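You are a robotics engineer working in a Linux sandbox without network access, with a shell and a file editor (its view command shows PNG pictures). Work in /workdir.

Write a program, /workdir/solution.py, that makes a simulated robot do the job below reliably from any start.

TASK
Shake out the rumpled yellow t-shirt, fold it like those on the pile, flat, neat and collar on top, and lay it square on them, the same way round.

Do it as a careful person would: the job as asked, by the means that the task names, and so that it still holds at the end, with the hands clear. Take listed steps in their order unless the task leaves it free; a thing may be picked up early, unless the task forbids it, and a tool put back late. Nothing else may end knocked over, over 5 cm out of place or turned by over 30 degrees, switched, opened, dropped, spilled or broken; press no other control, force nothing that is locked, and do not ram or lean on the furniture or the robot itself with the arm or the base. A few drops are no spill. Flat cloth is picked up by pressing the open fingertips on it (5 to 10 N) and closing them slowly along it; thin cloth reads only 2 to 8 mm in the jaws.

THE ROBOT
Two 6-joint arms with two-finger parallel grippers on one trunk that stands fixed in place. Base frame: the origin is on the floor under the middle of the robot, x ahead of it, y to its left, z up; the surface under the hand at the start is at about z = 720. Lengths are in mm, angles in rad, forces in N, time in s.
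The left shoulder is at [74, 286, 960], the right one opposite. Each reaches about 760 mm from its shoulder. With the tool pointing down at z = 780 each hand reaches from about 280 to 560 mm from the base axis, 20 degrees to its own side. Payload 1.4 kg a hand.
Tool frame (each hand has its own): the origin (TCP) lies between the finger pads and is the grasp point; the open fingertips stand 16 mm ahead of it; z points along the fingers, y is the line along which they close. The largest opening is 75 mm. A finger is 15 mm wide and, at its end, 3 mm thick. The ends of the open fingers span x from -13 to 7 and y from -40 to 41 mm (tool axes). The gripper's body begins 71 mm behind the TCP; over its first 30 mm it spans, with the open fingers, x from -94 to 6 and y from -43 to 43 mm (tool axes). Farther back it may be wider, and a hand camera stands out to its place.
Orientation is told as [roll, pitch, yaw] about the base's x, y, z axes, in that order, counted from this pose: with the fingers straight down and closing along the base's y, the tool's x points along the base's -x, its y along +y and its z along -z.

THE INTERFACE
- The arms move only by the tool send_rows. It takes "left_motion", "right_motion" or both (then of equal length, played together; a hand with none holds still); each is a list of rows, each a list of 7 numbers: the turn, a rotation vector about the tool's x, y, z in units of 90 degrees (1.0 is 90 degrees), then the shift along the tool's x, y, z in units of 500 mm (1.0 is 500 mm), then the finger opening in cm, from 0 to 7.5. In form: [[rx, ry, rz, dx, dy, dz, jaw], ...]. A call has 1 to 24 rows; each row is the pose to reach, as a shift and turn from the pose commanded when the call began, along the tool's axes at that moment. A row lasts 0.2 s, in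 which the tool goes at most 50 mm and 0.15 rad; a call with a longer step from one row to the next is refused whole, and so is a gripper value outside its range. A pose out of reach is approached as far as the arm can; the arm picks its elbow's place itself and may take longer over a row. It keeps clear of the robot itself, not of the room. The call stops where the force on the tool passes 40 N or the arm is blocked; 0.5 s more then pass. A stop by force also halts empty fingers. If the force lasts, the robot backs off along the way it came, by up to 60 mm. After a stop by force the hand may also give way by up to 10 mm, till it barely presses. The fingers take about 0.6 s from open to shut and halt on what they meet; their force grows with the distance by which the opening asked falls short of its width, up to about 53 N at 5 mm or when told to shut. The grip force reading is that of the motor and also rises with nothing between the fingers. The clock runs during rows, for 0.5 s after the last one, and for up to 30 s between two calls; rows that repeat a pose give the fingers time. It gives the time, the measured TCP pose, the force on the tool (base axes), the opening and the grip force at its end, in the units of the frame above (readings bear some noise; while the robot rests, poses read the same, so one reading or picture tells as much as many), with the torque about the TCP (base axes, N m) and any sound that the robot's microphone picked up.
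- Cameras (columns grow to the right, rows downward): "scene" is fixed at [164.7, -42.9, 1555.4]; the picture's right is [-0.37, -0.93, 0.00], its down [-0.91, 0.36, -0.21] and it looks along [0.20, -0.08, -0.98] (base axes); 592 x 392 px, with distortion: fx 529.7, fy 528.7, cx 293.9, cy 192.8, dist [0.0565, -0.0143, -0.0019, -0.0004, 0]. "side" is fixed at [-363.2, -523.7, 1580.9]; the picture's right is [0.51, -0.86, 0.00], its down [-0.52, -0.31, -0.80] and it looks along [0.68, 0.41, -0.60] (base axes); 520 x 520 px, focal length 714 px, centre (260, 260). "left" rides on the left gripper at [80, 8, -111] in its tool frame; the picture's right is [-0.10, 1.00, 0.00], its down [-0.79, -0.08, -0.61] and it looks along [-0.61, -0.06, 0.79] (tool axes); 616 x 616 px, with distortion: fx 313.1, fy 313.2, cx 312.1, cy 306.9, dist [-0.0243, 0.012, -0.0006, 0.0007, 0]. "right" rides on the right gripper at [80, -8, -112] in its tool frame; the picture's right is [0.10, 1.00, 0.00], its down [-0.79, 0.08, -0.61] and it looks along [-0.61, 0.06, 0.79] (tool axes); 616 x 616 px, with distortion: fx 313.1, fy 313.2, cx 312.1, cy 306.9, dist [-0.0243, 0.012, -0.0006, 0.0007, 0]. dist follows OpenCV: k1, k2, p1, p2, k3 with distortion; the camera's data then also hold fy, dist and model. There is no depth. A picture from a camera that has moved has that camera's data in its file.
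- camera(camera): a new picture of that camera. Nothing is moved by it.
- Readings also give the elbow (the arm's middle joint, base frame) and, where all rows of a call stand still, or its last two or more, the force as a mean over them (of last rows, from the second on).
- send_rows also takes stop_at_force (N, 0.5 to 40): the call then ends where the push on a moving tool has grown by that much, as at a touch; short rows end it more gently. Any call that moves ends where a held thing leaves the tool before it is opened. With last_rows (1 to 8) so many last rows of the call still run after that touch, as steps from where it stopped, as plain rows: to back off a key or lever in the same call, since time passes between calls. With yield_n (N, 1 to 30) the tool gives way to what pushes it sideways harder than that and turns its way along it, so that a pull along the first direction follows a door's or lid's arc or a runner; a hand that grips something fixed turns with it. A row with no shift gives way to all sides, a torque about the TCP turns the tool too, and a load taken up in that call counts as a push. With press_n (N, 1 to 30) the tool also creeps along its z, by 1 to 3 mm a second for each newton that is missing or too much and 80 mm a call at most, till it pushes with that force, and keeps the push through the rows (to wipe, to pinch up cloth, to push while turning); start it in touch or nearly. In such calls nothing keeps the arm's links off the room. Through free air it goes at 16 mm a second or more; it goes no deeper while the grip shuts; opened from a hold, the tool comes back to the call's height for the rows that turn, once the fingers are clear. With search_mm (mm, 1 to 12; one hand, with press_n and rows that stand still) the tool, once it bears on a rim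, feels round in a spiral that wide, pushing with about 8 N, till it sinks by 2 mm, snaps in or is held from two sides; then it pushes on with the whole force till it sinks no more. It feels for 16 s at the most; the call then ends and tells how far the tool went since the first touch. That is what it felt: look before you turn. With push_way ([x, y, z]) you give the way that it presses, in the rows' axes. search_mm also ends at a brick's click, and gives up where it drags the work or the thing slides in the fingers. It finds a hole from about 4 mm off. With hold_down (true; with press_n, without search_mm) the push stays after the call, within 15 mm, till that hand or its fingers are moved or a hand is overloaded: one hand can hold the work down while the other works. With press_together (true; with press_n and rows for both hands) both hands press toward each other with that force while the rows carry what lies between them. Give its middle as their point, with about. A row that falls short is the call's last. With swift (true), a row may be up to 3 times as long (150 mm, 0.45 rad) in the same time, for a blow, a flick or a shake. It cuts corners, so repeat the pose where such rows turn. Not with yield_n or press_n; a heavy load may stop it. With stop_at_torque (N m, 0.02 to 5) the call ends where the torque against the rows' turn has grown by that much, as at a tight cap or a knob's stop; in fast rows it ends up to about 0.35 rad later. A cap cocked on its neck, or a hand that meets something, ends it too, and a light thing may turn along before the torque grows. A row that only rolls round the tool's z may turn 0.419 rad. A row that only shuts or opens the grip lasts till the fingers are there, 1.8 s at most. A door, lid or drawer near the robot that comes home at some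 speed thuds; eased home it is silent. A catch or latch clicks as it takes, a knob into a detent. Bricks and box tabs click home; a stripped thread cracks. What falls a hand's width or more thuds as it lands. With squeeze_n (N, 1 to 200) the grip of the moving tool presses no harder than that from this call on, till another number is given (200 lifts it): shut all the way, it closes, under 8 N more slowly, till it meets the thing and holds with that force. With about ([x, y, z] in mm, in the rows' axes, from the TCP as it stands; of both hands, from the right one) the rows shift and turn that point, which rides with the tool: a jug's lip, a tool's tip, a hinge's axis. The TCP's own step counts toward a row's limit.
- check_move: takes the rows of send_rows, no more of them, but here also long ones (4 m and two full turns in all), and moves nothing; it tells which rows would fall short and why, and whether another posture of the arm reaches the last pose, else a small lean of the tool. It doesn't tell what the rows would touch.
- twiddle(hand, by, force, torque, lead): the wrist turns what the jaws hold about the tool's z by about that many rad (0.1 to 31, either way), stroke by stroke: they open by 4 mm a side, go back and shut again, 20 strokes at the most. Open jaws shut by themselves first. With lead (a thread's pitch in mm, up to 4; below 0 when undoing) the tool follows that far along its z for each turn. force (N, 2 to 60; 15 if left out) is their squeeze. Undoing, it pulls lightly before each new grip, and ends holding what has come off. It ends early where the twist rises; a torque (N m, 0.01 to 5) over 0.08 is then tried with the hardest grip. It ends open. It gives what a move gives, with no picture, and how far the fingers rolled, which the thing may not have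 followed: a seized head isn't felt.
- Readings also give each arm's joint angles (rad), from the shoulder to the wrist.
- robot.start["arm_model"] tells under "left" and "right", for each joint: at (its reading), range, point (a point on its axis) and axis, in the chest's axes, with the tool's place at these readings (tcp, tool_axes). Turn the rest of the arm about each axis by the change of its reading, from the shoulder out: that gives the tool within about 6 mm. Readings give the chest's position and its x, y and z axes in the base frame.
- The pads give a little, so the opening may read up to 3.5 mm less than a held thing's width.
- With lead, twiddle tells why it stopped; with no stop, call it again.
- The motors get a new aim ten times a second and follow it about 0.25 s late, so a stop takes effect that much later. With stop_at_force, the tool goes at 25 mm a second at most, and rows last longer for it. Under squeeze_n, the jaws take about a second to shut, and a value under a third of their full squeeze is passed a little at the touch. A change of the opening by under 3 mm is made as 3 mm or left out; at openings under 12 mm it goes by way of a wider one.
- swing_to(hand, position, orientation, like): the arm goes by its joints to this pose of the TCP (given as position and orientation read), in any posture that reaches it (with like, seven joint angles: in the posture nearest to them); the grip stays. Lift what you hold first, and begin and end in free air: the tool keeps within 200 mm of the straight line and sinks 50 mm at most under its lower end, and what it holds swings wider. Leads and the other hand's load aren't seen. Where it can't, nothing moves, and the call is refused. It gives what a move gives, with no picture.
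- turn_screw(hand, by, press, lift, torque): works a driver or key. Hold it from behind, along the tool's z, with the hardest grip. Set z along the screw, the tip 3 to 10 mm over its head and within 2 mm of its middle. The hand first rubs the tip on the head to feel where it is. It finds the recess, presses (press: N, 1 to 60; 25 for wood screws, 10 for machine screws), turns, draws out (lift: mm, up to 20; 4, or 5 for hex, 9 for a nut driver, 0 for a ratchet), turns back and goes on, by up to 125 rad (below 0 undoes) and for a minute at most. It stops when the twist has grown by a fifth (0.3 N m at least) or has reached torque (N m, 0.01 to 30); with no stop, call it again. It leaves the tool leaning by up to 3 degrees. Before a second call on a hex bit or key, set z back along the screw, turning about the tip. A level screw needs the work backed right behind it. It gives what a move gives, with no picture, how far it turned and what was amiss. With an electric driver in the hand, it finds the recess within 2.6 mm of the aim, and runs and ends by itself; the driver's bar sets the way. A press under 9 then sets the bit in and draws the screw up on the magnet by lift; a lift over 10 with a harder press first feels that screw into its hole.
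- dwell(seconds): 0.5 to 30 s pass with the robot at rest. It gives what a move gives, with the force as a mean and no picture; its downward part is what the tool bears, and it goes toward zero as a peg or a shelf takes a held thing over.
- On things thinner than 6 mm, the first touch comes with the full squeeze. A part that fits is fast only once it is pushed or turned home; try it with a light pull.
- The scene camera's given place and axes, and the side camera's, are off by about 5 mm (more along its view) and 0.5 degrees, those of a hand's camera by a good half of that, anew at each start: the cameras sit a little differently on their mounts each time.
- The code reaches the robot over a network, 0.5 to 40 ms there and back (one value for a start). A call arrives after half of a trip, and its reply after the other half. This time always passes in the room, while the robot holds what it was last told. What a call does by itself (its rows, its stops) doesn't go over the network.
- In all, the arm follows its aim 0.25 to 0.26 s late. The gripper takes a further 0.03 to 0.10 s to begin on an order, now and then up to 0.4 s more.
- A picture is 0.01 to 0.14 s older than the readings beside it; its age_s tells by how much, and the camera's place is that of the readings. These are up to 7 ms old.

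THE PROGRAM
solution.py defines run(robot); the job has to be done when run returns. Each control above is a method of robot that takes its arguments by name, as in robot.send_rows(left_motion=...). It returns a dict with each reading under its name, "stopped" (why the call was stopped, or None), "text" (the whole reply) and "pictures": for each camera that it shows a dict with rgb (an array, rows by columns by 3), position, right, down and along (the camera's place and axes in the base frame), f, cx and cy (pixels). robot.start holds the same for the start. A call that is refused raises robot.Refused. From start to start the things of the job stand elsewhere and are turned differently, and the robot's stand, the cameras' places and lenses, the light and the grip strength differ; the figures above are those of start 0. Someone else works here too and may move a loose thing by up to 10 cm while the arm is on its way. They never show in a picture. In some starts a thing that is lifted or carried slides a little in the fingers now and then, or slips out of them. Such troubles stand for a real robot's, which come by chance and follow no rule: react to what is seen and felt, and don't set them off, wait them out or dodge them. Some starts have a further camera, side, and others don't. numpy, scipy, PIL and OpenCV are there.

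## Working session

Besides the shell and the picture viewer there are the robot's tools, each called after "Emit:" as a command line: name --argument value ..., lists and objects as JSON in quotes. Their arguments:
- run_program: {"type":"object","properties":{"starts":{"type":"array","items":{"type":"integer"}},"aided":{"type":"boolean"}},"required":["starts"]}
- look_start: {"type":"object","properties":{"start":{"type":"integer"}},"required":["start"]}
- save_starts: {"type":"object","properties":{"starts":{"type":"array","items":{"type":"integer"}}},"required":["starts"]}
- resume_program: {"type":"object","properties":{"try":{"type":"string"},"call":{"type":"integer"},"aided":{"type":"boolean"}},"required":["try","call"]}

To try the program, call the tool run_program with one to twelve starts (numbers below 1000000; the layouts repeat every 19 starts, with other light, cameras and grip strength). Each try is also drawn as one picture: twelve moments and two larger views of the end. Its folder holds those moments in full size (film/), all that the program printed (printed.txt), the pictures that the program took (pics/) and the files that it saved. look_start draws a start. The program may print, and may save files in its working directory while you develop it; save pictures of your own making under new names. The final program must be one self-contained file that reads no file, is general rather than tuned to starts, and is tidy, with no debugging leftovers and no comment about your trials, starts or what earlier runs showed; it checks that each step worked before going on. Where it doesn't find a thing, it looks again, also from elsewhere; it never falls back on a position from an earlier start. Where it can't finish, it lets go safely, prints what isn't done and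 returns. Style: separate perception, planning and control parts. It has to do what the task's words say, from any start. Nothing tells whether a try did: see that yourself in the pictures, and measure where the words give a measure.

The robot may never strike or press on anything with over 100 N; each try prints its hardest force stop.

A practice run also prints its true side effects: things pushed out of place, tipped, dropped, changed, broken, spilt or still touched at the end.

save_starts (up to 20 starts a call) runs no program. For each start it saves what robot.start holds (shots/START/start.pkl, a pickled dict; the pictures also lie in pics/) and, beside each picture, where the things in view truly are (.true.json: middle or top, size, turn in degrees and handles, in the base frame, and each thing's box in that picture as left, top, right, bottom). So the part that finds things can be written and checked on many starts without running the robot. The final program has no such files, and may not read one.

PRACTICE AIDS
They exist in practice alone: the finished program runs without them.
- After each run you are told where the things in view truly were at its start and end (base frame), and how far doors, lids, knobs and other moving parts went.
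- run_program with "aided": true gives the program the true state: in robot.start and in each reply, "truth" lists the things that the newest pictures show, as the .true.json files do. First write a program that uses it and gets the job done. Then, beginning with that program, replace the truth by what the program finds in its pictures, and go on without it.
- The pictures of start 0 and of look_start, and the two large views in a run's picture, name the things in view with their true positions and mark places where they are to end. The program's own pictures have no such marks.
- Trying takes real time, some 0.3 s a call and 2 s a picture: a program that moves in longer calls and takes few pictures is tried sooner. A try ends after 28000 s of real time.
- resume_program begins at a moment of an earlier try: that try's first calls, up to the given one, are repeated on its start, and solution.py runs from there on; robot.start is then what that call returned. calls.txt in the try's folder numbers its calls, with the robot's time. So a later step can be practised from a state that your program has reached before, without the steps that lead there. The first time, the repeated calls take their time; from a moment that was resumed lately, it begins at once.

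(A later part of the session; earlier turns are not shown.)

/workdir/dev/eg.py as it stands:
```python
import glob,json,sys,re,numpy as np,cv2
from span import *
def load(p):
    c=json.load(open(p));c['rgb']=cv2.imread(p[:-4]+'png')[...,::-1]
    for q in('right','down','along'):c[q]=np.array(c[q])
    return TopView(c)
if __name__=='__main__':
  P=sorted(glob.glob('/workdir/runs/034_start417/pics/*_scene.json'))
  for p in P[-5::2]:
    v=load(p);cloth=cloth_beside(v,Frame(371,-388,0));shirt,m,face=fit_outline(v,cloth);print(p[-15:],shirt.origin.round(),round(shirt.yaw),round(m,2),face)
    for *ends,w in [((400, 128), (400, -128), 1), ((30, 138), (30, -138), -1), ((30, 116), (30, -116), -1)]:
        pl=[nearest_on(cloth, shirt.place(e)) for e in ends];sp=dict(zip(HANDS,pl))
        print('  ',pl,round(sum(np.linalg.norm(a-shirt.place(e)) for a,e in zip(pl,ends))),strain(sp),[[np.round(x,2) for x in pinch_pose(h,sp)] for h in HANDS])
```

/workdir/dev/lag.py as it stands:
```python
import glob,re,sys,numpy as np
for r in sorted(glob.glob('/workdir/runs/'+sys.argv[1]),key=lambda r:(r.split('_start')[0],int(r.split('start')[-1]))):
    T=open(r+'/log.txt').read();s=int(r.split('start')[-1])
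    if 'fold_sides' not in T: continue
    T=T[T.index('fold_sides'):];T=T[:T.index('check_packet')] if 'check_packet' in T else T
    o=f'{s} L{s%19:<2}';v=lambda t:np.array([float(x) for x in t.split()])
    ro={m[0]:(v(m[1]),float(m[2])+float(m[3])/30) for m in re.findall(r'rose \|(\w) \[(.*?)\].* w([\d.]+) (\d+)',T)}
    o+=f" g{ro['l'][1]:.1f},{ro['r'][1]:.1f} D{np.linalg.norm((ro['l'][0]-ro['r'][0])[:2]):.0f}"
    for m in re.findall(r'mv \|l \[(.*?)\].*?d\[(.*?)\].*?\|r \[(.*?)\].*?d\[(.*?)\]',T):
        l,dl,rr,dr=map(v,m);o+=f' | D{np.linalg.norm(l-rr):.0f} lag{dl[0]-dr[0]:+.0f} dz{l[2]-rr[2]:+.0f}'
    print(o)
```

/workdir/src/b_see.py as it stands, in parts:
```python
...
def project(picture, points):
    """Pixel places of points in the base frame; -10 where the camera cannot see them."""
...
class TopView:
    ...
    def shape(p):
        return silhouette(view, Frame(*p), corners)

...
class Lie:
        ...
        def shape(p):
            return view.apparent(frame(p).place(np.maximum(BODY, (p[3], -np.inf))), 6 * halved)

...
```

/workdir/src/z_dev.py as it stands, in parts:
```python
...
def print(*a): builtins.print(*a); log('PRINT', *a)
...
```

```bash
cd /workdir/dev; python3 tr.py '037_*' | sed 's/|.*|/|/'; python3 lag.py '037_*' | sed 's/g[0-9.,]* D[0-9]*//' | cut -c1-90; grep -h "^> .*check_packet" ../runs/037_*/log.txt | awk '{printf $NF" "}'; python3 hs.py 037_start474,037_start493 230 7; cp ../m1.png ../m2.png; python3 ck.py '037_*' 5 300
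```

```text
418 L0  A  H yaw-0 hem -39,-26 v+13 e207 | c[-1,6] z804 neck[119,11] [[73,13],[84,-13],[12,44],[54,2]]
419 L1  A  H yaw+0 hem -40,-21 v+17 e207 | c[-9,-1] z802 neck[109,0] [[74,3],[80,-30],[-9,31],[54,-5]]
421 L3  A  H yaw+2 hem -35,-36 v+24 e212 | c[-10,-1] z795 neck[104,13] [[76,-24],[74,-41],[-9,18],[77,10]]
424 L6  A  H yaw-2 hem -23,-43 v+11 e216 | c[-7,-16] z796 neck[107,-20] [[85,-10],[66,-40],[-16,-1],[44,-4]]
425 L7  A  H yaw-2 hem -30,-47 v+29 e213 | c[1,-12] z790 neck[116,-14] [[77,-22],[56,-75],[13,9],[63,-11]]
426 L8  A  H yaw-0 hem -26,-36 v+2 e211 | c[-4,9] z788 neck[113,4] [[77,32],[82,-6],[29,52],[57,-3]]
429 L11 A  H yaw+0 hem -37,-36 v+26 e213 | c[-1,-2] z797 neck[117,-1] [[77,-16],[79,-56],[14,16],[73,-12]]
431 L13 A  H yaw+1 hem -37,-21 v+20 e213 | c[-14,3] z805 neck[102,-8] [[62,-4],[65,-15],[-24,37],[52,0]]
432 L14 A  H yaw+0 hem -33,-37 v+14 e213 | c[-15,3] z790 neck[106,11] [[60,-1],[54,-6],[-11,34],[50,18]]
434 L16 A  H yaw-0 hem -56,-55 v+14 e200 | c[-21,6] z806 neck[109,16] [[17,-23],[21,21],[17,26],[41,23]]
474 L18 H  H yaw-25 hem +211,+210 v-205 e230
493 L18 H 
418 L0   | D137 lag+26 dz-1 | D141 lag+16 dz-2 | D146 lag+9 dz-4
419 L1   | D141 lag+22 dz-2 | D147 lag+15 dz-7 | D149 lag+11 dz-6
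421 L3   | D152 lag+15 dz+2 | D152 lag+16 dz+3 | D154 lag+10 dz+2
424 L6   | D132 lag+31 dz-8 | D146 lag+11 dz-8 | D139 lag+17 dz-5
425 L7   | D136 lag+28 dz-3 | D146 lag+15 dz-8 | D145 lag+13 dz-4
426 L8   | D153 lag+17 dz-2 | D151 lag+19 dz-5 | D157 lag+11 dz+2
429 L11  | D144 lag+21 dz-1 | D149 lag+14 dz-3 | D151 lag+11 dz-4
431 L13  | D147 lag+20 dz+2 | D150 lag+14 dz+0 | D151 lag+13 dz+2
432 L14  | D149 lag+19 dz+6 | D153 lag+13 dz+1 | D151 lag+13 dz+1
434 L16  | D137 lag+22 dz+0 | D141 lag+16 dz-3 | D149 lag+6 dz-2
2294 2083 1947 2035 2129 2009 2138 2010 1920 2169 
```

View /workdir/m1.png

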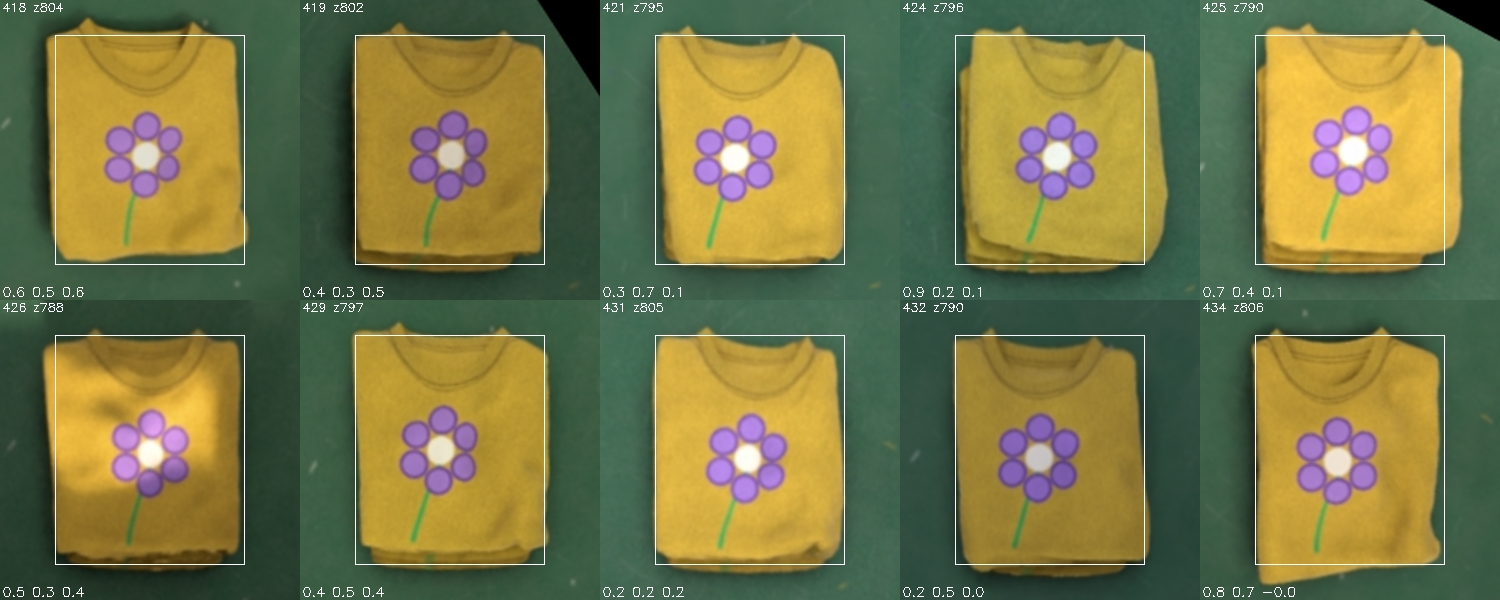

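View /workdir/m2.png

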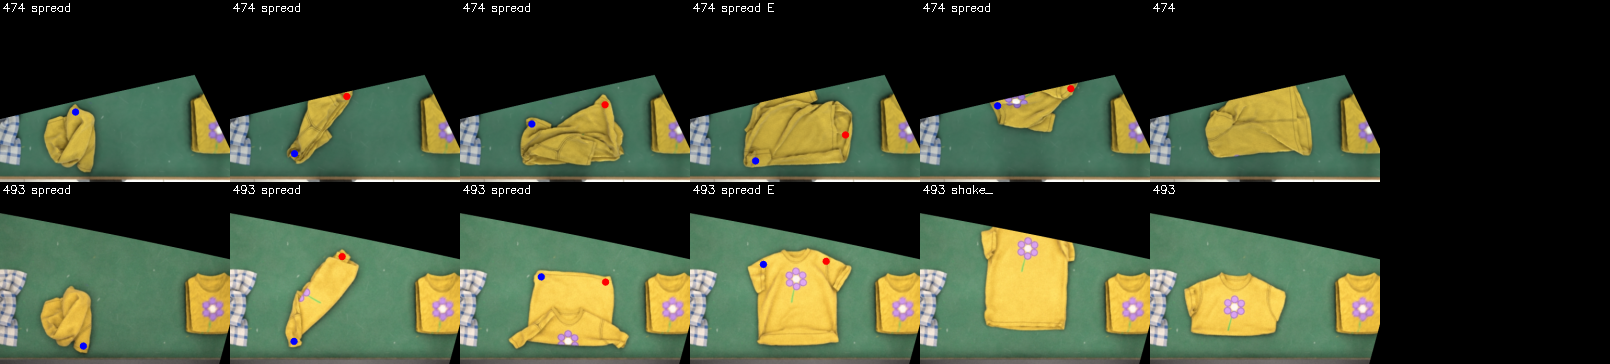

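Emit:
save_starts --starts '[1918,1937,1956,1975,1994,2013,2032,2051,2070,2089,2108,2127,2146,2165,2184,2203]'

```text
shots/1918: start.pkl, pics/000_scene.true.json, pics/000_right.true.json, pics/000_left.true.json, pics/000_side.true.json
shots/1937: start.pkl, pics/000_scene.true.json, pics/000_right.true.json, pics/000_left.true.json, pics/000_side.true.json
shots/1956: start.pkl, pics/000_scene.true.json, pics/000_right.true.json, pics/000_left.true.json, pics/000_side.true.json
shots/1975: start.pkl, pics/000_scene.true.json, pics/000_right.true.json, pics/000_left.true.json, pics/000_side.true.json
shots/1994: start.pkl, pics/000_scene.true.json, pics/000_right.true.json, pics/000_left.true.json, pics/000_side.true.json
shots/2013: start.pkl, pics/000_scene.true.json, pics/000_right.true.json, pics/000_left.true.json, pics/000_side.true.json
shots/2032: start.pkl, pics/000_scene.true.json, pics/000_right.true.json, pics/000_left.true.json, pics/000_side.true.json
shots/2051: start.pkl, pics/000_scene.true.json, pics/000_right.true.json, pics/000_left.true.json, pics/000_side.true.json
shots/2070: start.pkl, pics/000_scene.true.json, pics/000_right.true.json, pics/000_left.true.json, pics/000_side.true.json
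shots/2089: start.pkl, pics/000_scene.true.json, pics/000_right.true.json, pics/000_left.true.json, pics/000_side.true.json
shots/2108: start.pkl, pics/000_scene.true.json, pics/000_right.true.json, pics/000_left.true.json, pics/000_side.true.json
shots/2127: start.pkl, pics/000_scene.true.json, pics/000_right.true.json, pics/000_left.true.json, pics/000_side.true.json
shots/2146: start.pkl, pics/000_scene.true.json, pics/000_right.true.json, pics/000_left.true.json, pics/000_side.true.json
shots/2165: start.pkl, pics/000_scene.true.json, pics/000_right.true.json, pics/000_left.true.json, pics/000_side.true.json
shots/2184: start.pkl, pics/000_scene.true.json, pics/000_right.true.json, pics/000_left.true.json, pics/000_side.true.json
shots/2203: start.pkl, pics/000_scene.true.json, pics/000_right.true.json, pics/000_left.true.json, pics/000_side.true.json
```

```bash
cd /workdir/dev; python3 - <<'E'
import pickle,glob,numpy as np,sys
from span import *
S=sorted(map(int,[p.split('/')[-1] for p in glob.glob('/workdir/shots/*')]))
def cov(c,x0,x1,y0,y1):
    g=np.stack(np.mgrid[x0:x1:10,y0:y1:10],-1).astype(float);p=project(c,np.dstack([g,np.full(g.shape[:2],723.)]));H,W=c['rgb'].shape[:2]
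    return int(100*((p>0).all(-1)&(p[...,0]<W)&(p[...,1]<H)).mean())
for heap in (1,0):
  print('heap' if heap else 'flat')
  for s in S:
    if (s%19==18)!=heap: continue
    st=pickle.load(open(f'/workdir/shots/{s}/start.pkl','rb'));c=st['pictures']['scene']
    print(s,'S' if 'side' in st['pictures'] else '',cov(c,235,680,-200,230),cov(c,250,500,-90,280),cov(c,260,500,-300,-60),end=' | ')
E
```

```text
heap
18 S 100 100 100 | 37 S 100 100 100 | 56 S 100 100 100 | 75 S 100 100 100 | 94 S 100 100 100 | 170 S 100 100 100 | 189 S 100 100 99 | 1918 S 100 100 100 | 1937 S 99 97 100 | 1956 S 100 100 100 | 1975 S 97 100 100 | 1994 S 99 95 100 | 2013 S 100 100 71 | 2032 S 57 95 100 | 2051 S 100 100 100 | 2070 S 99 100 100 | 2089 S 100 100 98 | 2108 S 100 100 100 | 2127 S 95 100 100 | 2146 S 100 100 100 | 2165 S 100 100 99 | 2184 S 100 100 100 | 2203 S 99 100 100 | flat
0 S 99 100 100 | 1 S 85 100 100 | 2 S 100 100 100 | 3 S 100 100 100 | 4 S 98 93 100 | 5 S 100 99 100 | 6 S 85 100 100 | 7 S 99 100 100 | 8 S 98 96 100 | 9 S 100 100 100 | 10 S 100 100 100 | 11 S 62 44 100 | 12 S 97 99 100 | 13 S 98 100 72 | 14 S 100 100 100 | 15 S 98 100 100 | 16 S 79 100 59 | 17 S 96 100 100 | 19 S 100 100 100 | 20 S 99 100 100 | 21 S 97 100 100 | 1000 S 95 84 100 | 1001 S 100 100 100 | 1002 S 91 75 100 | 50000 S 100 100 100 | 50001 S 96 100 61 | 123456 S 100 100 100 | 999999 S 100 99 100 | 
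```

```bash
cd /workdir/src; ls -la; cat mk.sh; wc -l *.py; cat v1.py; cat z_dev.py
```

```text
total 132
drwxr-xr-x  2 agent agent  4096 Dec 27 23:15 .
drwxr-xr-x 12 agent agent  4096 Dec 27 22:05 ..
-rw-r--r--  1 agent agent  2475 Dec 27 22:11 a_head.py
-rw-r--r--  1 agent agent 12530 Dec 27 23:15 b_see.py
-rw-r--r--  1 agent agent  5577 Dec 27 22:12 c_reach.py
-rw-r--r--  1 agent agent  9989 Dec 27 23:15 d_arms.py
-rw-r--r--  1 agent agent 20688 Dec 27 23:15 e_job.py
-rw-r--r--  1 agent agent   265 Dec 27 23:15 ed.py
-rw-r--r--  1 agent agent  3399 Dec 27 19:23 fake.py
-rwxr-xr-x  1 agent agent   245 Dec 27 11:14 mk.sh
-rw-r--r--  1 agent agent   409 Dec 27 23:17 v1.py
-rw-r--r--  1 agent agent  5199 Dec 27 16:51 v2.py
-rw-r--r--  1 agent agent  1658 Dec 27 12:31 x1.py
-rw-r--r--  1 agent agent  3556 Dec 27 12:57 x2.py
-rw-r--r--  1 agent agent  1562 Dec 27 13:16 x3.py
-rw-r--r--  1 agent agent  1354 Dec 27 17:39 x4.py
-rw-r--r--  1 agent agent  1466 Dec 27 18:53 x5.py
-rw-r--r--  1 agent agent  1753 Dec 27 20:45 x6.py
-rw-r--r--  1 agent agent   802 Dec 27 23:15 x7.py
-rw-r--r--  1 agent agent  4935 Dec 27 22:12 z_dev.py
#!/bin/bash
cd /workdir/src; cat a_head.py b_see.py c_reach.py d_arms.py e_job.py "$@" > /workdir/solution.py; python3 -m pyflakes /workdir/solution.py 2>/dev/null | head; python3 -m py_compile /workdir/solution.py && wc -l /workdir/solution.py
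   71 a_head.py
  257 b_see.py
  110 c_reach.py
  201 d_arms.py
  409 e_job.py
    8 ed.py
   50 fake.py
    9 v1.py
   92 v2.py
   24 x1.py
   51 x2.py
   19 x3.py
   15 x4.py
   27 x5.py
   30 x6.py
   14 x7.py
   89 z_dev.py
 1476 total

def setup(robot):
    import os
    s = int(os.getcwd().split('_start')[-1])
    globals().update(VARS.get(s, {})); log('V', s, VARS.get(s))
A = dict(TAG='A', TOLERANCES=(99, 99), LIMIT=2000)
H = dict(TAG='H', TOLERANCES=(99, 99), LIMIT=2300)
R = dict(TAG='R', TOLERANCES=(0, 99))
VARS = {**{s: A for s in range(418, 474)}, **{s: H for s in (474, 493)}, 1: globals()[__import__('os').environ.get('V', 'A')]}


# ======================= development harness (not part of the final program)
import builtins, time, traceback, functools
_log = open('log.txt', 'w'); _T0 = time.time(); _N = [0]; _STEP = ['start']
def log(*a):
    s = ' '.join(' '.join(str(x) for x in a).replace('. ', ' ').replace('.]', ']').split()).replace('[ ', '[')
    builtins.print(s, file=_log); _log.flush()
def print(*a): builtins.print(*a); log('PRINT', *a)
Frame.__repr__ = lambda s: f'F({s.origin[0]:.0f},{s.origin[1]:.0f},{s.yaw:.1f})'
if 'Lie' in globals(): Lie.__repr__ = lambda s: f'Lie{int(s.halved)} {s.frame} e{s.near_edge:.0f} m{s.misfit:.3f} fl{s.flower.round()}'
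class _Robot:
    def __init__(s, r): s._r = r; s.start = r.start; s.Refused = r.Refused
    def __getattr__(s, k):
        f = getattr(s._r, k)
        def g(**a):
            r = f(**a); _N[0] += 1
            if k == 'camera':
                t = r.get('truth') or []
                sh = [x for x in t if x['name'] == 'yellow t-shirt']; pl = [x for x in t if x['name'].startswith('folded')]
                log('PIC', _N[0], a['camera'], _STEP[-1], *(str([v for q, v in x.items() if q in ('centre', 'top_z', 'own_corners', 'neck', 'yaw')]).replace('.0', '').replace(', ', ',') for x in sh + pl))
            elif k == 'check_move':
                if 'short' in r['text']: log('  chk', r['text'][:140])
            else:
                ex = [l for l in r['text'].split('\n') if not l.startswith(('left_', 'right_', 'chest', 'time', 'left joints', 'right joints', 'stops so far'))]
                if ex: log('  !', _N[0], *([np.round(r[h+'_wrist_force']) for h in HANDS] if r.get('stopped') else []), ' '.join(ex).replace('hand out of reach, approached as far as the arm can', '')[:200])
            return r
        return g
def _say(s, tag, hs=HANDS):
    l = s.reply; o = f"  [{_N[0]}] t={l['time']:.0f} {tag}"
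    for h in hs:
        c, y, ln = s.state(h)
        o += f" |{h[0]} {s.tip(h).round()} y{y:.0f} l{ln.round()} d{(s.tip(h)-c).round()} F{np.round(l[h+'_wrist_force'])} w{l[h+'_grip_width']} {l[h+'_finger_force']:.0f}"
    log(o)
def _after(cls, name, fn):
    f = getattr(cls, name)
    def g(s, *a, **k):
        r = f(s, *a, **k); fn(s, r, *a, **k); return r
    setattr(cls, name, g)
_after(Arms, 'press', lambda s, r, h, *a: _say(s, 'press', [h]))
_after(Arms, 'rise', lambda s, r, h, *a: _say(s, 'rose', [h]))
_after(Arms, 'move', lambda s, r, ways, **k: _say(s, 'mv') if len(ways) == 2 and s.holding else None)
def _step(name):
    f = getattr(Job, name)
    def g(s, *a, **k):
        _STEP.append(name); log('>', _N[0], name, *[x for x in a if not isinstance(x, (np.ndarray, TopView, dict, list))], 'real', round(time.time() - _T0))
        try: return f(s, *a, **k)
        except Failed as e: log('FAILED', name, e); raise
        finally: _STEP.pop()
    setattr(Job, name, g)
for _n in list(vars(Job)):
    if _n in ('find_pile', 'see_shirt', 'spread', 'unpack', 'hang_and_lay', 'shake_and_halve', 'fold_sides', 'flatten', 'check_packet', 'slide_pile', 'fetch_pile', 'return_pile'): _step(_n)
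def _logged(name, fmt):
    f = globals()[name]
    def g(*a, **k):
        r = f(*a, **k); log('  =', name, fmt(r)); return r
    globals()[name] = g
_logged('fit_pile', lambda r: f'{r[0]} m{r[1]:.3f} s{r[2]:.2f}'); _logged('read_lie', str); _logged('has_moved', str)
_P = Packet.__init__
def _pi(s, *a): _P(s, *a); log('  = packet', {k[3:9]: round(float(v), 2) for k, v in s.faults.items()})
Packet.__init__ = _pi
_logged('hand_error', lambda r: r and (r[0][:2].round(), round(r[1], 1), r[2].round(1)))
_fl = Job.flatten
def _flatten(s):
    _STEP.append('unpatted'); _peek(s); _STEP.pop(); _fl(s); s.arms.park(); _STEP.append('check_packet')
    if 'side' in s.arms.robot.start['pictures']: s.arms.robot.camera(camera='side')
    _STEP.pop()
Job.flatten = _flatten
_after(Arms, 'move', lambda s, r, ways, **k: log('  z', round(s.tip('right')[2] - 720), round(s.reply['right_wrist_force'][1])) if _STEP[-1] == 'slide_pile' and k.get('step') in (15, 20) else None)
_logged('fit_outline', lambda r: f'{r[0]} m{r[1]:.2f} face{r[2]}'); _logged('edge_grasp', lambda r: r and ({h: p.round() for h, p in r[0].items()}, r[1:])); _logged('corner_grasp', lambda r: {h: p.round() for h, p in r.items()})
_after(Job, 'refine_pile', lambda s, r, v: log('  = refined_pile', s.pile))
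def _peek(s):
    s.arms.robot.camera(camera='scene')
    if 'side' in s.arms.robot.start['pictures']: s.arms.robot.camera(camera='side')
Job.peek = _peek
_adv = Job.advance
def _advance(s):
    if time.time() - _T0 > LIMIT: log('TIME UP'); return True
    return _adv(s)
Job.advance = _advance
LIMIT = 3700
_run = run
def run(robot):
    if 'setup' in globals(): setup(robot)
    try: _run(_Robot(robot))
    except Exception: log(traceback.format_exc()); raise
    r = _Robot(robot); _STEP.append('end')
    for c in robot.start['pictures']:
        if c in ('scene', 'side'): r.camera(camera=c)
```

```bash
cd /workdir/src; cp -r /workdir/src /workdir/src_037; cat a_head.py b_see.py c_reach.py
```

```text
"""Fold the yellow t-shirt like those on the pile and lay it square on them.

The shirt is spread front up, collar away from the robot. It is lifted by its
half line, shaken out and laid down with the hem half under. The pile is slid
within reach of both hands, and the shirt is lifted by its right fold line and
laid to and fro on the pile, which turns both sides under. If it does not lie
neatly, it is taken off and folded anew. At last the pile is slid back.

Lengths are in mm and angles in degrees unless noted. On the shirt, u runs from
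the hem to the collar and v from the centre line to the left.
"""
import contextlib
import itertools

import cv2
import numpy as np
from scipy import ndimage, optimize
from scipy.spatial.transform import Rotation

TABLE_Z = 720
HANDS = ("left", "right")
SIDE = {"left": 1, "right": -1}

# The garment's pattern in (u, v), and the pile of two folded ones.
HALF_BODY = [(0, 166.5), (257, 167), (408, 145), (440, 63), (451, 55), (437, 20)]
BODY = np.array(HALF_BODY + [(u, -v) for u, v in reversed(HALF_BODY)])
OUTLINE = np.array([(u, side * v) for side in (1, -1) for u, v in (HALF_BODY[:2] + [(247, 204), (338, 260)] + HALF_BODY[2:])[::side]])
SLEEVE_ROOM = np.array([(190, 140), (190, 300), (480, 300), (480, 120), (410, 120)], float)
FLOWER_U, FLOWER_ON_PILE, FLOWER_SPREAD = 306, -14, 21.3
MIDDLE_U, COLLAR_U = 229, 446
PILE_LENGTH, PILE_WIDTH, PILE_HEIGHT = 229, 189, 42
PACKET_HEIGHT = 54
PILE_CORNERS = np.array([(u, side * v, height) for u, v in ((-113, 80), (-106, 86), (86, 94), (103, 55))
                         for side in (1, -1) for height in (8, 36)], float)


class Failed(Exception):
    """A step did not work."""


def heading(yaw):
    return np.array([np.cos(np.radians(yaw)), np.sin(np.radians(yaw))])


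def bearing(vector):
    return np.degrees(np.arctan2(vector[1], vector[0]))


def wrapped(angle):
    return (angle + 180) % 360 - 180


class Frame:
    """A place and a direction on the table."""

    def __init__(self, x, y, yaw):
        self.origin, self.yaw = np.array([x, y], float), wrapped(yaw)
        self.axes = np.array([heading(yaw), heading(yaw + 90)])

    def at(self, u, v=0):
        return self.place((u, v))

    def place(self, uv):
        return self.origin + np.asarray(uv, float) @ self.axes

    def local(self, xy):
        return (np.asarray(xy, float) - self.origin) @ self.axes.T

    def moved(self, u, v=0, turn=0):
        return Frame(*self.at(u, v), self.yaw + turn)


# ---------------------------------------------------------------- perception

CELL = 2.0
MAP_CORNER = np.array([100.0, -720.0])
MAP_XY = MAP_CORNER + CELL * np.stack(np.mgrid[:400, :720], -1)


def project(picture, points):
    """Pixel places of points in the base frame; -10 where the camera cannot see them."""
    rays = points - np.asarray(picture["position"])
    depth = np.maximum(rays @ picture["along"], 1e-3)
    x, y = rays @ picture["right"] / depth, rays @ picture["down"] / depth
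    k1, k2, p1, p2, k3 = picture.get("dist", np.zeros(5))
    r2 = x * x + y * y
    radial = 1 + k1 * r2 + k2 * r2 ** 2 + k3 * r2 ** 3
    column = (x * radial + 2 * p1 * x * y + p2 * (r2 + 2 * x * x)) * picture["f"] + picture["cx"]
    row = (y * radial + 2 * p2 * x * y + p1 * (r2 + 2 * y * y)) * picture.get("fy", picture["f"]) + picture["cy"]
    return np.where((r2 < 2.2)[..., None], np.stack([column, row], -1), -10).astype(np.float32)


def opened(mask, size):
    return ndimage.binary_opening(mask, np.ones((size, size)))


def raster(polygon):
    """The map cells inside a polygon on the table."""
    cells = np.round((polygon - MAP_CORNER)[:, ::-1] / CELL * 16).astype(np.int32)
    return cv2.fillPoly(np.zeros(MAP_XY.shape[:2], np.uint8), [cells], 1, shift=4) > 0


class TopView:
    """A picture drawn onto the table's plane and sorted into shirt cloth, flower print and bare table.

    In the first clear_rows of the picture, no part of the robot can hide the cloth.
    """

    def __init__(self, picture, clear_rows=0):
        self.eye = np.asarray(picture["position"], float)
        pixels = project(picture, np.dstack([MAP_XY, np.full(MAP_XY.shape[:2], TABLE_Z + 3.0)]))
        smooth = cv2.GaussianBlur(picture["rgb"].astype(np.float32), (0, 0), 0.7)
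        self.rgb = cv2.remap(smooth, pixels[..., 0], pixels[..., 1], cv2.INTER_LINEAR)
        r, g, b = self.rgb.transpose(2, 0, 1)
        yellow = (r > 0.93 * g) & (g > 0.55 * r) & ((g - b > 0.36 * g + 6) | ((g > 240) & (g - b > 22)))
        yellow = opened(yellow, 3)
        purple = opened((b > 1.15 * g + 8) & (r > 1.04 * g + 3), 2)
        self.flower = purple & (ndimage.distance_transform_edt(~yellow) * CELL < 45)
        self.cloth = ndimage.binary_fill_holes(ndimage.binary_closing(yellow | self.flower, iterations=2))
        self.table = opened((g > 1.14 * r + 3) & (g > 0.95 * b), 2) & ~self.cloth
        clear = (pixels > 2).all(-1) & (pixels[..., 0] < smooth.shape[1] - 3) & (pixels[..., 1] < clear_rows)
        self.bare = self.table | (clear & ~self.cloth)
        self.patches, count = ndimage.label(opened(self.cloth, 5))
        self.areas = np.bincount(self.patches.ravel(), minlength=count + 1) * CELL ** 2
        self.areas[0] = 0

    def apparent(self, xy, height):
        """Where a point this high over the table shows on the map."""
        return self.eye[:2] + (xy - self.eye[:2]) / (1 - height / (self.eye[2] - TABLE_Z))

    def points(self, mask, height=0):
        """The places of the masked cells, taken to be this high over the table."""
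        return self.eye[:2] + (MAP_XY[mask] - self.eye[:2]) * (1 - height / (self.eye[2] - TABLE_Z))

    def table_start(self):
        """The nearest x at which the table is seen."""
        return MAP_XY[opened(self.table, 5)][:, 0].min(initial=300)

    def large_patches(self):
        return [self.patches == label for label in np.nonzero(self.areas > 4000)[0]]

    def patch_near(self, xy):
        patches = self.large_patches()
        if not patches:
            raise Failed("no yellow cloth is in view")
        return min(patches, key=lambda patch: np.linalg.norm(MAP_XY[patch] - xy, axis=1).min())

    def fit(self, cloth, shape, guess, steps, penalty=lambda p: 0, rim=0.0):
        """The parameters at which shape(parameters) has most cloth inside its edge and most table outside."""
        signs = self.bare.astype(np.float32) - cloth

        def cost(parameters):
            polygon = shape(parameters)
            wider = polygon + rim * (polygon - polygon.mean(0))
            return 2 * signs[raster(polygon)].sum() - signs[raster(wider)].sum() + penalty(parameters)

        for scale in (1, 0.4, 0.4):
            simplex = np.vstack([guess, guess + scale * np.diag(steps)])
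            guess = optimize.minimize(cost, guess, method="Nelder-Mead",
                                      options=dict(initial_simplex=simplex, xatol=0.3, fatol=2, maxfev=300)).x
        return guess

    def misfit(self, cloth, polygon):
        """The share of a polygon's area on which the picture disagrees with it."""
        inside = raster(polygon)
        wrong = opened(inside & self.bare, 3).sum() + opened(cloth & ~inside, 3).sum()
        return wrong / inside.sum()


def convex(points):
    return cv2.convexHull(points.astype(np.float32))[:, 0].astype(float)


def silhouette(view, pile, corners=PILE_CORNERS):
    return convex(view.apparent(pile.place(corners[:, :2]), corners[:, 2:]))


def cloth_beside(view, pile):
    """The largest piece of cloth that is not part of the pile, or None."""
    gap = ndimage.distance_transform_edt(~raster(silhouette(view, pile))) * CELL
    pieces = [patch & (gap > 25) if (patch & (gap == 0)).sum() > 200 else patch for patch in view.large_patches()]
    labels, _ = ndimage.label(opened(np.any(pieces + [gap < 0], 0), 5))
    areas = np.bincount(labels.ravel())[1:] * CELL ** 2
    return labels == 1 + areas.argmax() if areas.max(initial=0) > 8000 else None


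def fit_pile(view, cloth, corners=PILE_CORNERS, expected=None):
    """The frame of the pile's middle, the misfit, and the share of the pile that is in view."""
    def shape(p):
        return silhouette(view, Frame(*p), corners)

    guess = np.r_[view.points(cloth, PILE_HEIGHT / 2).mean(0), 0] if expected is None else np.r_[expected.origin, expected.yaw]
    best = view.fit(cloth, shape, guess, (25, 25, 10), rim=0.3)
    inside = raster(shape(best))
    near = ndimage.binary_dilation(inside, iterations=12)
    return Frame(*best), view.misfit(cloth & near, shape(best)), (inside & cloth).sum() / inside.sum()


def flower_place(view, cloth, height=3):
    """The middle of the flower print, or None if too little of it shows."""
    petals = view.flower & cloth
    return view.points(petals, height).mean(0) if petals.sum() * CELL ** 2 > 1000 else None


class Lie:
    """How the shirt's body lies, front up: spread out, or with its hem half turned under."""

    def __init__(self, view, cloth, flower, halved):
        def frame(p):
            return Frame(*p[:3]).moved(-FLOWER_U)

        def shape(p):
            return view.apparent(frame(p).place(np.maximum(BODY, (p[3], -np.inf))), 6 * halved)

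        guess = np.r_[flower, 0 if halved else bearing(flower - view.points(cloth).mean(0)), 205 * halved]
        best = view.fit(cloth, shape, guess, (12, 12, 8, 15), lambda p: 2 * np.sum((p[:2] - flower) ** 2))
        self.halved, self.frame, self.near_edge = halved, frame(best), best[3]
        sleeves = np.any([raster(self.frame.place(SLEEVE_ROOM * (1, side))) for side in (1, -1)], 0)
        self.misfit, self.flower = view.misfit(cloth & ~sleeves, shape(best)), self.frame.local(flower)


def read_lie(view, cloth):
    """The stage of folding that explains the picture, or None if the shirt is rumpled."""
    flower = flower_place(view, cloth, 8)
    if flower is None:
        return None
    lies = [Lie(view, cloth, flower, halved) for halved in (False, True)]
    lies = [lie for lie in lies if lie.misfit < 0.08 and (188 < lie.near_edge < 240 if lie.halved else lie.near_edge < 70)]
    return min(lies, key=lambda lie: lie.misfit, default=None)


def fit_outline(view, cloth):
    """The frame in which the open shirt's outline covers the cloth best, the misfit, and 1 if the front is up, else -1."""
    middle, flower = MAP_XY[cloth].mean(0), flower_place(view, cloth, 8)

    def frame(p):
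        return Frame(*p).moved(-MIDDLE_U)

    def shape(p):
        return frame(p).place(OUTLINE)

    def off_flower(p):
        return 0 if flower is None else np.sum((frame(p).at(FLOWER_U) - flower) ** 2)

    def rank(p):
        return view.misfit(cloth, shape(p)) + off_flower(p) / 40000

    guesses = sorted((np.r_[middle, yaw] for yaw in range(0, 360, 15)), key=rank)[:4]
    best = min((view.fit(cloth, shape, guess, (25, 25, 10), off_flower) for guess in guesses), key=rank)
    return frame(best), rank(best), -1 if flower is None else 1


def corners_of(cloth):
    """Places just inside the corners of the cloth's outline, each with how pointed the corner is (0 to 1)."""
    points, corners = MAP_XY[cloth], []
    for tip in cv2.approxPolyDP(convex(points).astype(np.float32), 10, True)[:, 0]:
        distance = np.linalg.norm(points - tip, axis=1)
        corners.append((points[distance < 48].mean(0), 1 - (distance < 90).sum() * CELL ** 2 / (np.pi * 90 ** 2 / 2)))
    return corners


def hem_likeness(cloth, first, second):
    """How much the cloth at two of its corners looks like the hem between the straight sides (0 to 1)."""
    edge = Frame(*(first + second) / 2, bearing(first - second) - 90)
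    edge = edge.moved(0, 0, 180 * (edge.local(MAP_XY[cloth].mean(0))[0] < 0))
    body, around = (raster(edge.place([(u, -v), (u, v), (120, v), (120, -v)])) for u, v in ((-19, 163), (-60, 215)))
    return max(0, 1 - ((cloth & around) ^ body).sum() / body.sum() / 0.3)


def nearest_on(cloth, xy):
    """The nearest place that is well inside the cloth."""
    depth = ndimage.distance_transform_edt(cloth) * CELL
    inner = MAP_XY[depth >= min(23, depth.max())]
    return inner[np.linalg.norm(inner - xy, axis=1).argmin()]


class Packet:
    """The folded shirt on the pile, whose frame is known from before. Each of its faults is under 1 if it lies neatly."""

    def __init__(self, view, pile):
        cloth = opened(view.patch_near(pile.origin), 3)
        outside = cloth & ~ndimage.binary_dilation(raster(silhouette(view, pile)), iterations=2)
        rim = pile.local(view.points(opened(outside, 2), PACKET_HEIGHT))
        self.corners = np.vstack([PILE_CORNERS, np.insert(rim, 2, PACKET_HEIGHT, axis=1)])
        self.faults = {"it overhangs": (np.abs(rim) - (PILE_LENGTH / 2, PILE_WIDTH / 2)).max(initial=0) / 26}
        flower = flower_place(view, cloth, PACKET_HEIGHT + 12)
        if flower is None:
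            self.faults["its front is not on top"] = np.inf
            return
        petals = view.points(view.flower & cloth, PACKET_HEIGHT + 12)
        self.faults["it lies off the pile's middle"] = np.abs(pile.local(flower) - (FLOWER_ON_PILE, 0)).max() / 24
        self.faults["it bulges"] = (FLOWER_SPREAD - np.sqrt(np.linalg.eigvalsh(np.cov(petals.T))[0])) / 2.6


def hand_error(cloth, view, tip, pile):
    """How a hand truly stands against its readings, as (shift, yaw, lean), or None if its camera's view does not tell.

    The shirt's edge in that view is laid on the edge of the cloth that the scene camera showed.
    """
    gaps = CELL * ndimage.gaussian_filter(ndimage.distance_transform_edt(~cloth) - ndimage.distance_transform_edt(cloth) + cloth, 1)
    edge = view.cloth & ~ndimage.binary_erosion(view.cloth) & ndimage.binary_dilation(opened(view.table, 4), iterations=3)
    points = MAP_XY[edge & (np.abs(gaps) < 45)]
    points = points[(np.linalg.norm(points - tip[:2], axis=1) < 300) & (np.abs(pile.local(points)) > (145, 120)).any(1)]
    if len(points) < 100:
        return None
    rays = np.insert(points, 2, TABLE_Z + 3, axis=1) - view.eye

    def misses(error):
        turn = Rotation.from_rotvec(error[3:], degrees=True)
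        eye, ways = tip + error[:3] + turn.apply(view.eye - tip), turn.apply(rays)
        landed = eye[:2] + ways[:, :2] * (TABLE_Z + 3 - eye[2]) / ways[:, 2:]
        return ndimage.map_coordinates(gaps, ((landed - MAP_CORNER) / CELL).T, order=1, mode="nearest")

    def residuals(error, scale):
        return np.r_[scale * np.arctan(misses(error) / scale) * np.sqrt(40 / len(rays)), error / (10, 10, 4, 3, 3, 3)]

    error = np.zeros(6)
    for scale in (20, 5, 2):
        error = optimize.least_squares(residuals, error, args=(scale,)).x
    if np.median(np.abs(misses(error))) > 1.6 or np.abs(error / (35, 35, 20, 10, 10, 10)).max() > 1:
        return None
    return error[:3] * (1, 1, 0), error[5], np.array([error[4], -error[3]])


def has_moved(cloth, now):
    """Whether cloth that was seen before shows as bare table now."""
    return opened(cloth & now.table, 4).sum() > 0.025 * cloth.sum()


# ------------------------------------------------------- planning: hand poses
# A hand's pose is told by its fingertips' place, its yaw and its lean, which is
# a vector in degrees that points the way the wrist is tipped from upright.

FINGERS_DOWN = np.diag([-1.0, 1.0, -1.0])
TIP_AHEAD = 16
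HAND_HULL = np.array([[100, 0, -112], [100, 0, -150], [-94, 43, -87], [-94, -43, -87],
                      [6, 43, -87], [6, -43, -87], [-90, 0, -200], [0, 0, -200]], float)
LEAN_STEPS = np.array(sorted(np.mgrid[-90:91:2, -90:91:2].reshape(2, -1).T.tolist(), key=lambda l: np.hypot(*l)), float)


def attitude(yaw, lean):
    lean = np.radians(lean)
    tilt = Rotation.from_rotvec(np.stack([-lean[..., 1], lean[..., 0], 0 * lean[..., 0]], -1))
    return tilt.as_matrix() @ Rotation.from_euler("z", yaw, degrees=True).as_matrix() @ FINGERS_DOWN


def yaw_and_lean(axes):
    up = -axes[:, 2]
    out = np.hypot(*up[:2])
    lean = np.degrees(np.arctan2(out, up[2])) * up[:2] / max(out, 1e-9)
    upright = (attitude(0, lean) @ FINGERS_DOWN).T @ axes @ FINGERS_DOWN
    return bearing(upright[:2, 0]), lean


def arm_margin(hand, tip, axes):
    """How far inside its reach and joint ranges the arm is, and the roll of its wrist (rad)."""
    upper_arm, forearm = 264, 252.2
    x, z = axes[..., :, 0], axes[..., :, 2]
    wrist = tip - 182.3 * z - 44 * x - [60, SIDE[hand] * 300, 960]
    radius = np.hypot(wrist[..., 0], wrist[..., 1])
    outward = wrist * [1, 1, 0] / radius[..., None]
    z_outward = (z * outward).sum(-1)
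    pitch = np.arctan2(z_outward, z[..., 2]) % (2 * np.pi)
    out, up = radius - 20 - 74 * np.sin(pitch), wrist[..., 2] - 74 * np.cos(pitch)
    span = np.hypot(out, up)
    elbow = np.arccos(np.clip((span ** 2 - upper_arm ** 2 - forearm ** 2) / (2 * upper_arm * forearm), -1, 1))
    shoulder = np.arctan2(out, up) - np.arctan2(forearm * np.sin(elbow), upper_arm + forearm * np.cos(elbow))
    bend = pitch - shoulder - elbow - 0.24
    unrolled = outward * np.cos(pitch)[..., None] - np.sin(pitch)[..., None] * [0, 0, 1]
    roll = np.arctan2((np.cross(unrolled, x) * z).sum(-1), (unrolled * x).sum(-1))
    joints = np.minimum.reduce([1.47 - np.abs(bend), 2.75 - elbow, shoulder + 1.45, 1.95 - shoulder,
                                np.hypot(z_outward, z[..., 2]) - 0.2])
    return np.minimum(506 - span, 200 * joints), roll


def pose_margin(hand, tip, axes):
    """Positive where the arm reaches the pose and the hand is clear of the table and the robot's base."""
    hull = tip + np.einsum("...ij,kj->...ki", axes, HAND_HULL)
    clear = np.minimum(hull[..., 2] - TABLE_Z - 18, np.maximum(hull[..., 0] - 167, hull[..., 2] - 885)).min(-1)
    return np.minimum(arm_margin(hand, tip, axes)[0], clear)


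def feasible_lean(hand, tip, yaw, lean, level=False):
    """The lean nearest to the wished one that can be reached; with level, both fingertips stay equally high."""
    lean = np.array(lean, float)
    if pose_margin(hand, tip, attitude(yaw, lean)) >= 0:
        return lean
    leans = lean + (np.outer(sorted(range(-90, 91), key=abs), heading(yaw)) if level else LEAN_STEPS)
    leans = leans[np.hypot(*leans.T) < 85]
    margins = pose_margin(hand, tip, attitude(yaw, leans))
    return leans[np.argmax(np.minimum(margins, 0))]


def tool_pose(hand, tip, yaw, lean):
    """The TCP and the tool's axes, with the roll kept within the wrist's range."""
    axes = attitude(yaw, lean)
    for _ in range(3):
        roll = arm_margin(hand, tip, axes)[1]
        axes = axes @ Rotation.from_euler("z", np.clip(roll, -1.97, 1.97) - roll).as_matrix()
    return tip - TIP_AHEAD * axes[:, 2], axes


def turn_between(first, second):
    return Rotation.from_matrix(second @ first.T).as_rotvec()


def plan_poses(starts, ways, step, level):
    """Tool poses that lead each hand from its (tip, yaw, lean) through its way points, in step with the other."""
    poses = {hand: [] for hand in ways}
    for goals in zip(*ways.values()):
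        ends = {hand: (tip, yaw, feasible_lean(hand, tip, yaw, lean, level)) for hand, (tip, yaw, lean) in zip(ways, goals)}
        count = 1
        for hand, end in ends.items():
            shift = np.linalg.norm(tool_pose(hand, *starts[hand])[0] - tool_pose(hand, *end)[0])
            turn = np.hypot(end[1] - starts[hand][1], np.linalg.norm(end[2] - starts[hand][2]))
            count = max(count, int(np.ceil(max(shift / step, turn / 8))))
        for hand, end in ends.items():
            for share in np.arange(1, count) / count:
                tip, yaw, lean = (a + share * (b - a) for a, b in zip(starts[hand], end))
                poses[hand].append(tool_pose(hand, tip, yaw, feasible_lean(hand, tip, yaw, lean)))
            poses[hand].append(tool_pose(hand, *end))
        starts = ends
    return poses


def subdivided(starts, poses, pace=1.0):
    """The same poses, with more put in wherever a step is too long for one row."""
    rows = {hand: [] for hand in poses}
    for goals in zip(*poses.values()):
        steps = {hand: (p - starts[hand][0], turn_between(starts[hand][1], axes)) for hand, (p, axes) in zip(poses, goals)}
        count = max(int(max(np.linalg.norm(shift) / 49.5, np.linalg.norm(turn) / 0.148) / pace) + 1 for shift, turn in steps.values())
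        for hand, (shift, turn) in steps.items():
            p, axes = starts[hand]
            rows[hand] += [(p + share * shift, Rotation.from_rotvec(share * turn).as_matrix() @ axes)
                           for share in np.arange(1, count + 1) / count]
        starts = dict(zip(poses, goals))
    return rows
```

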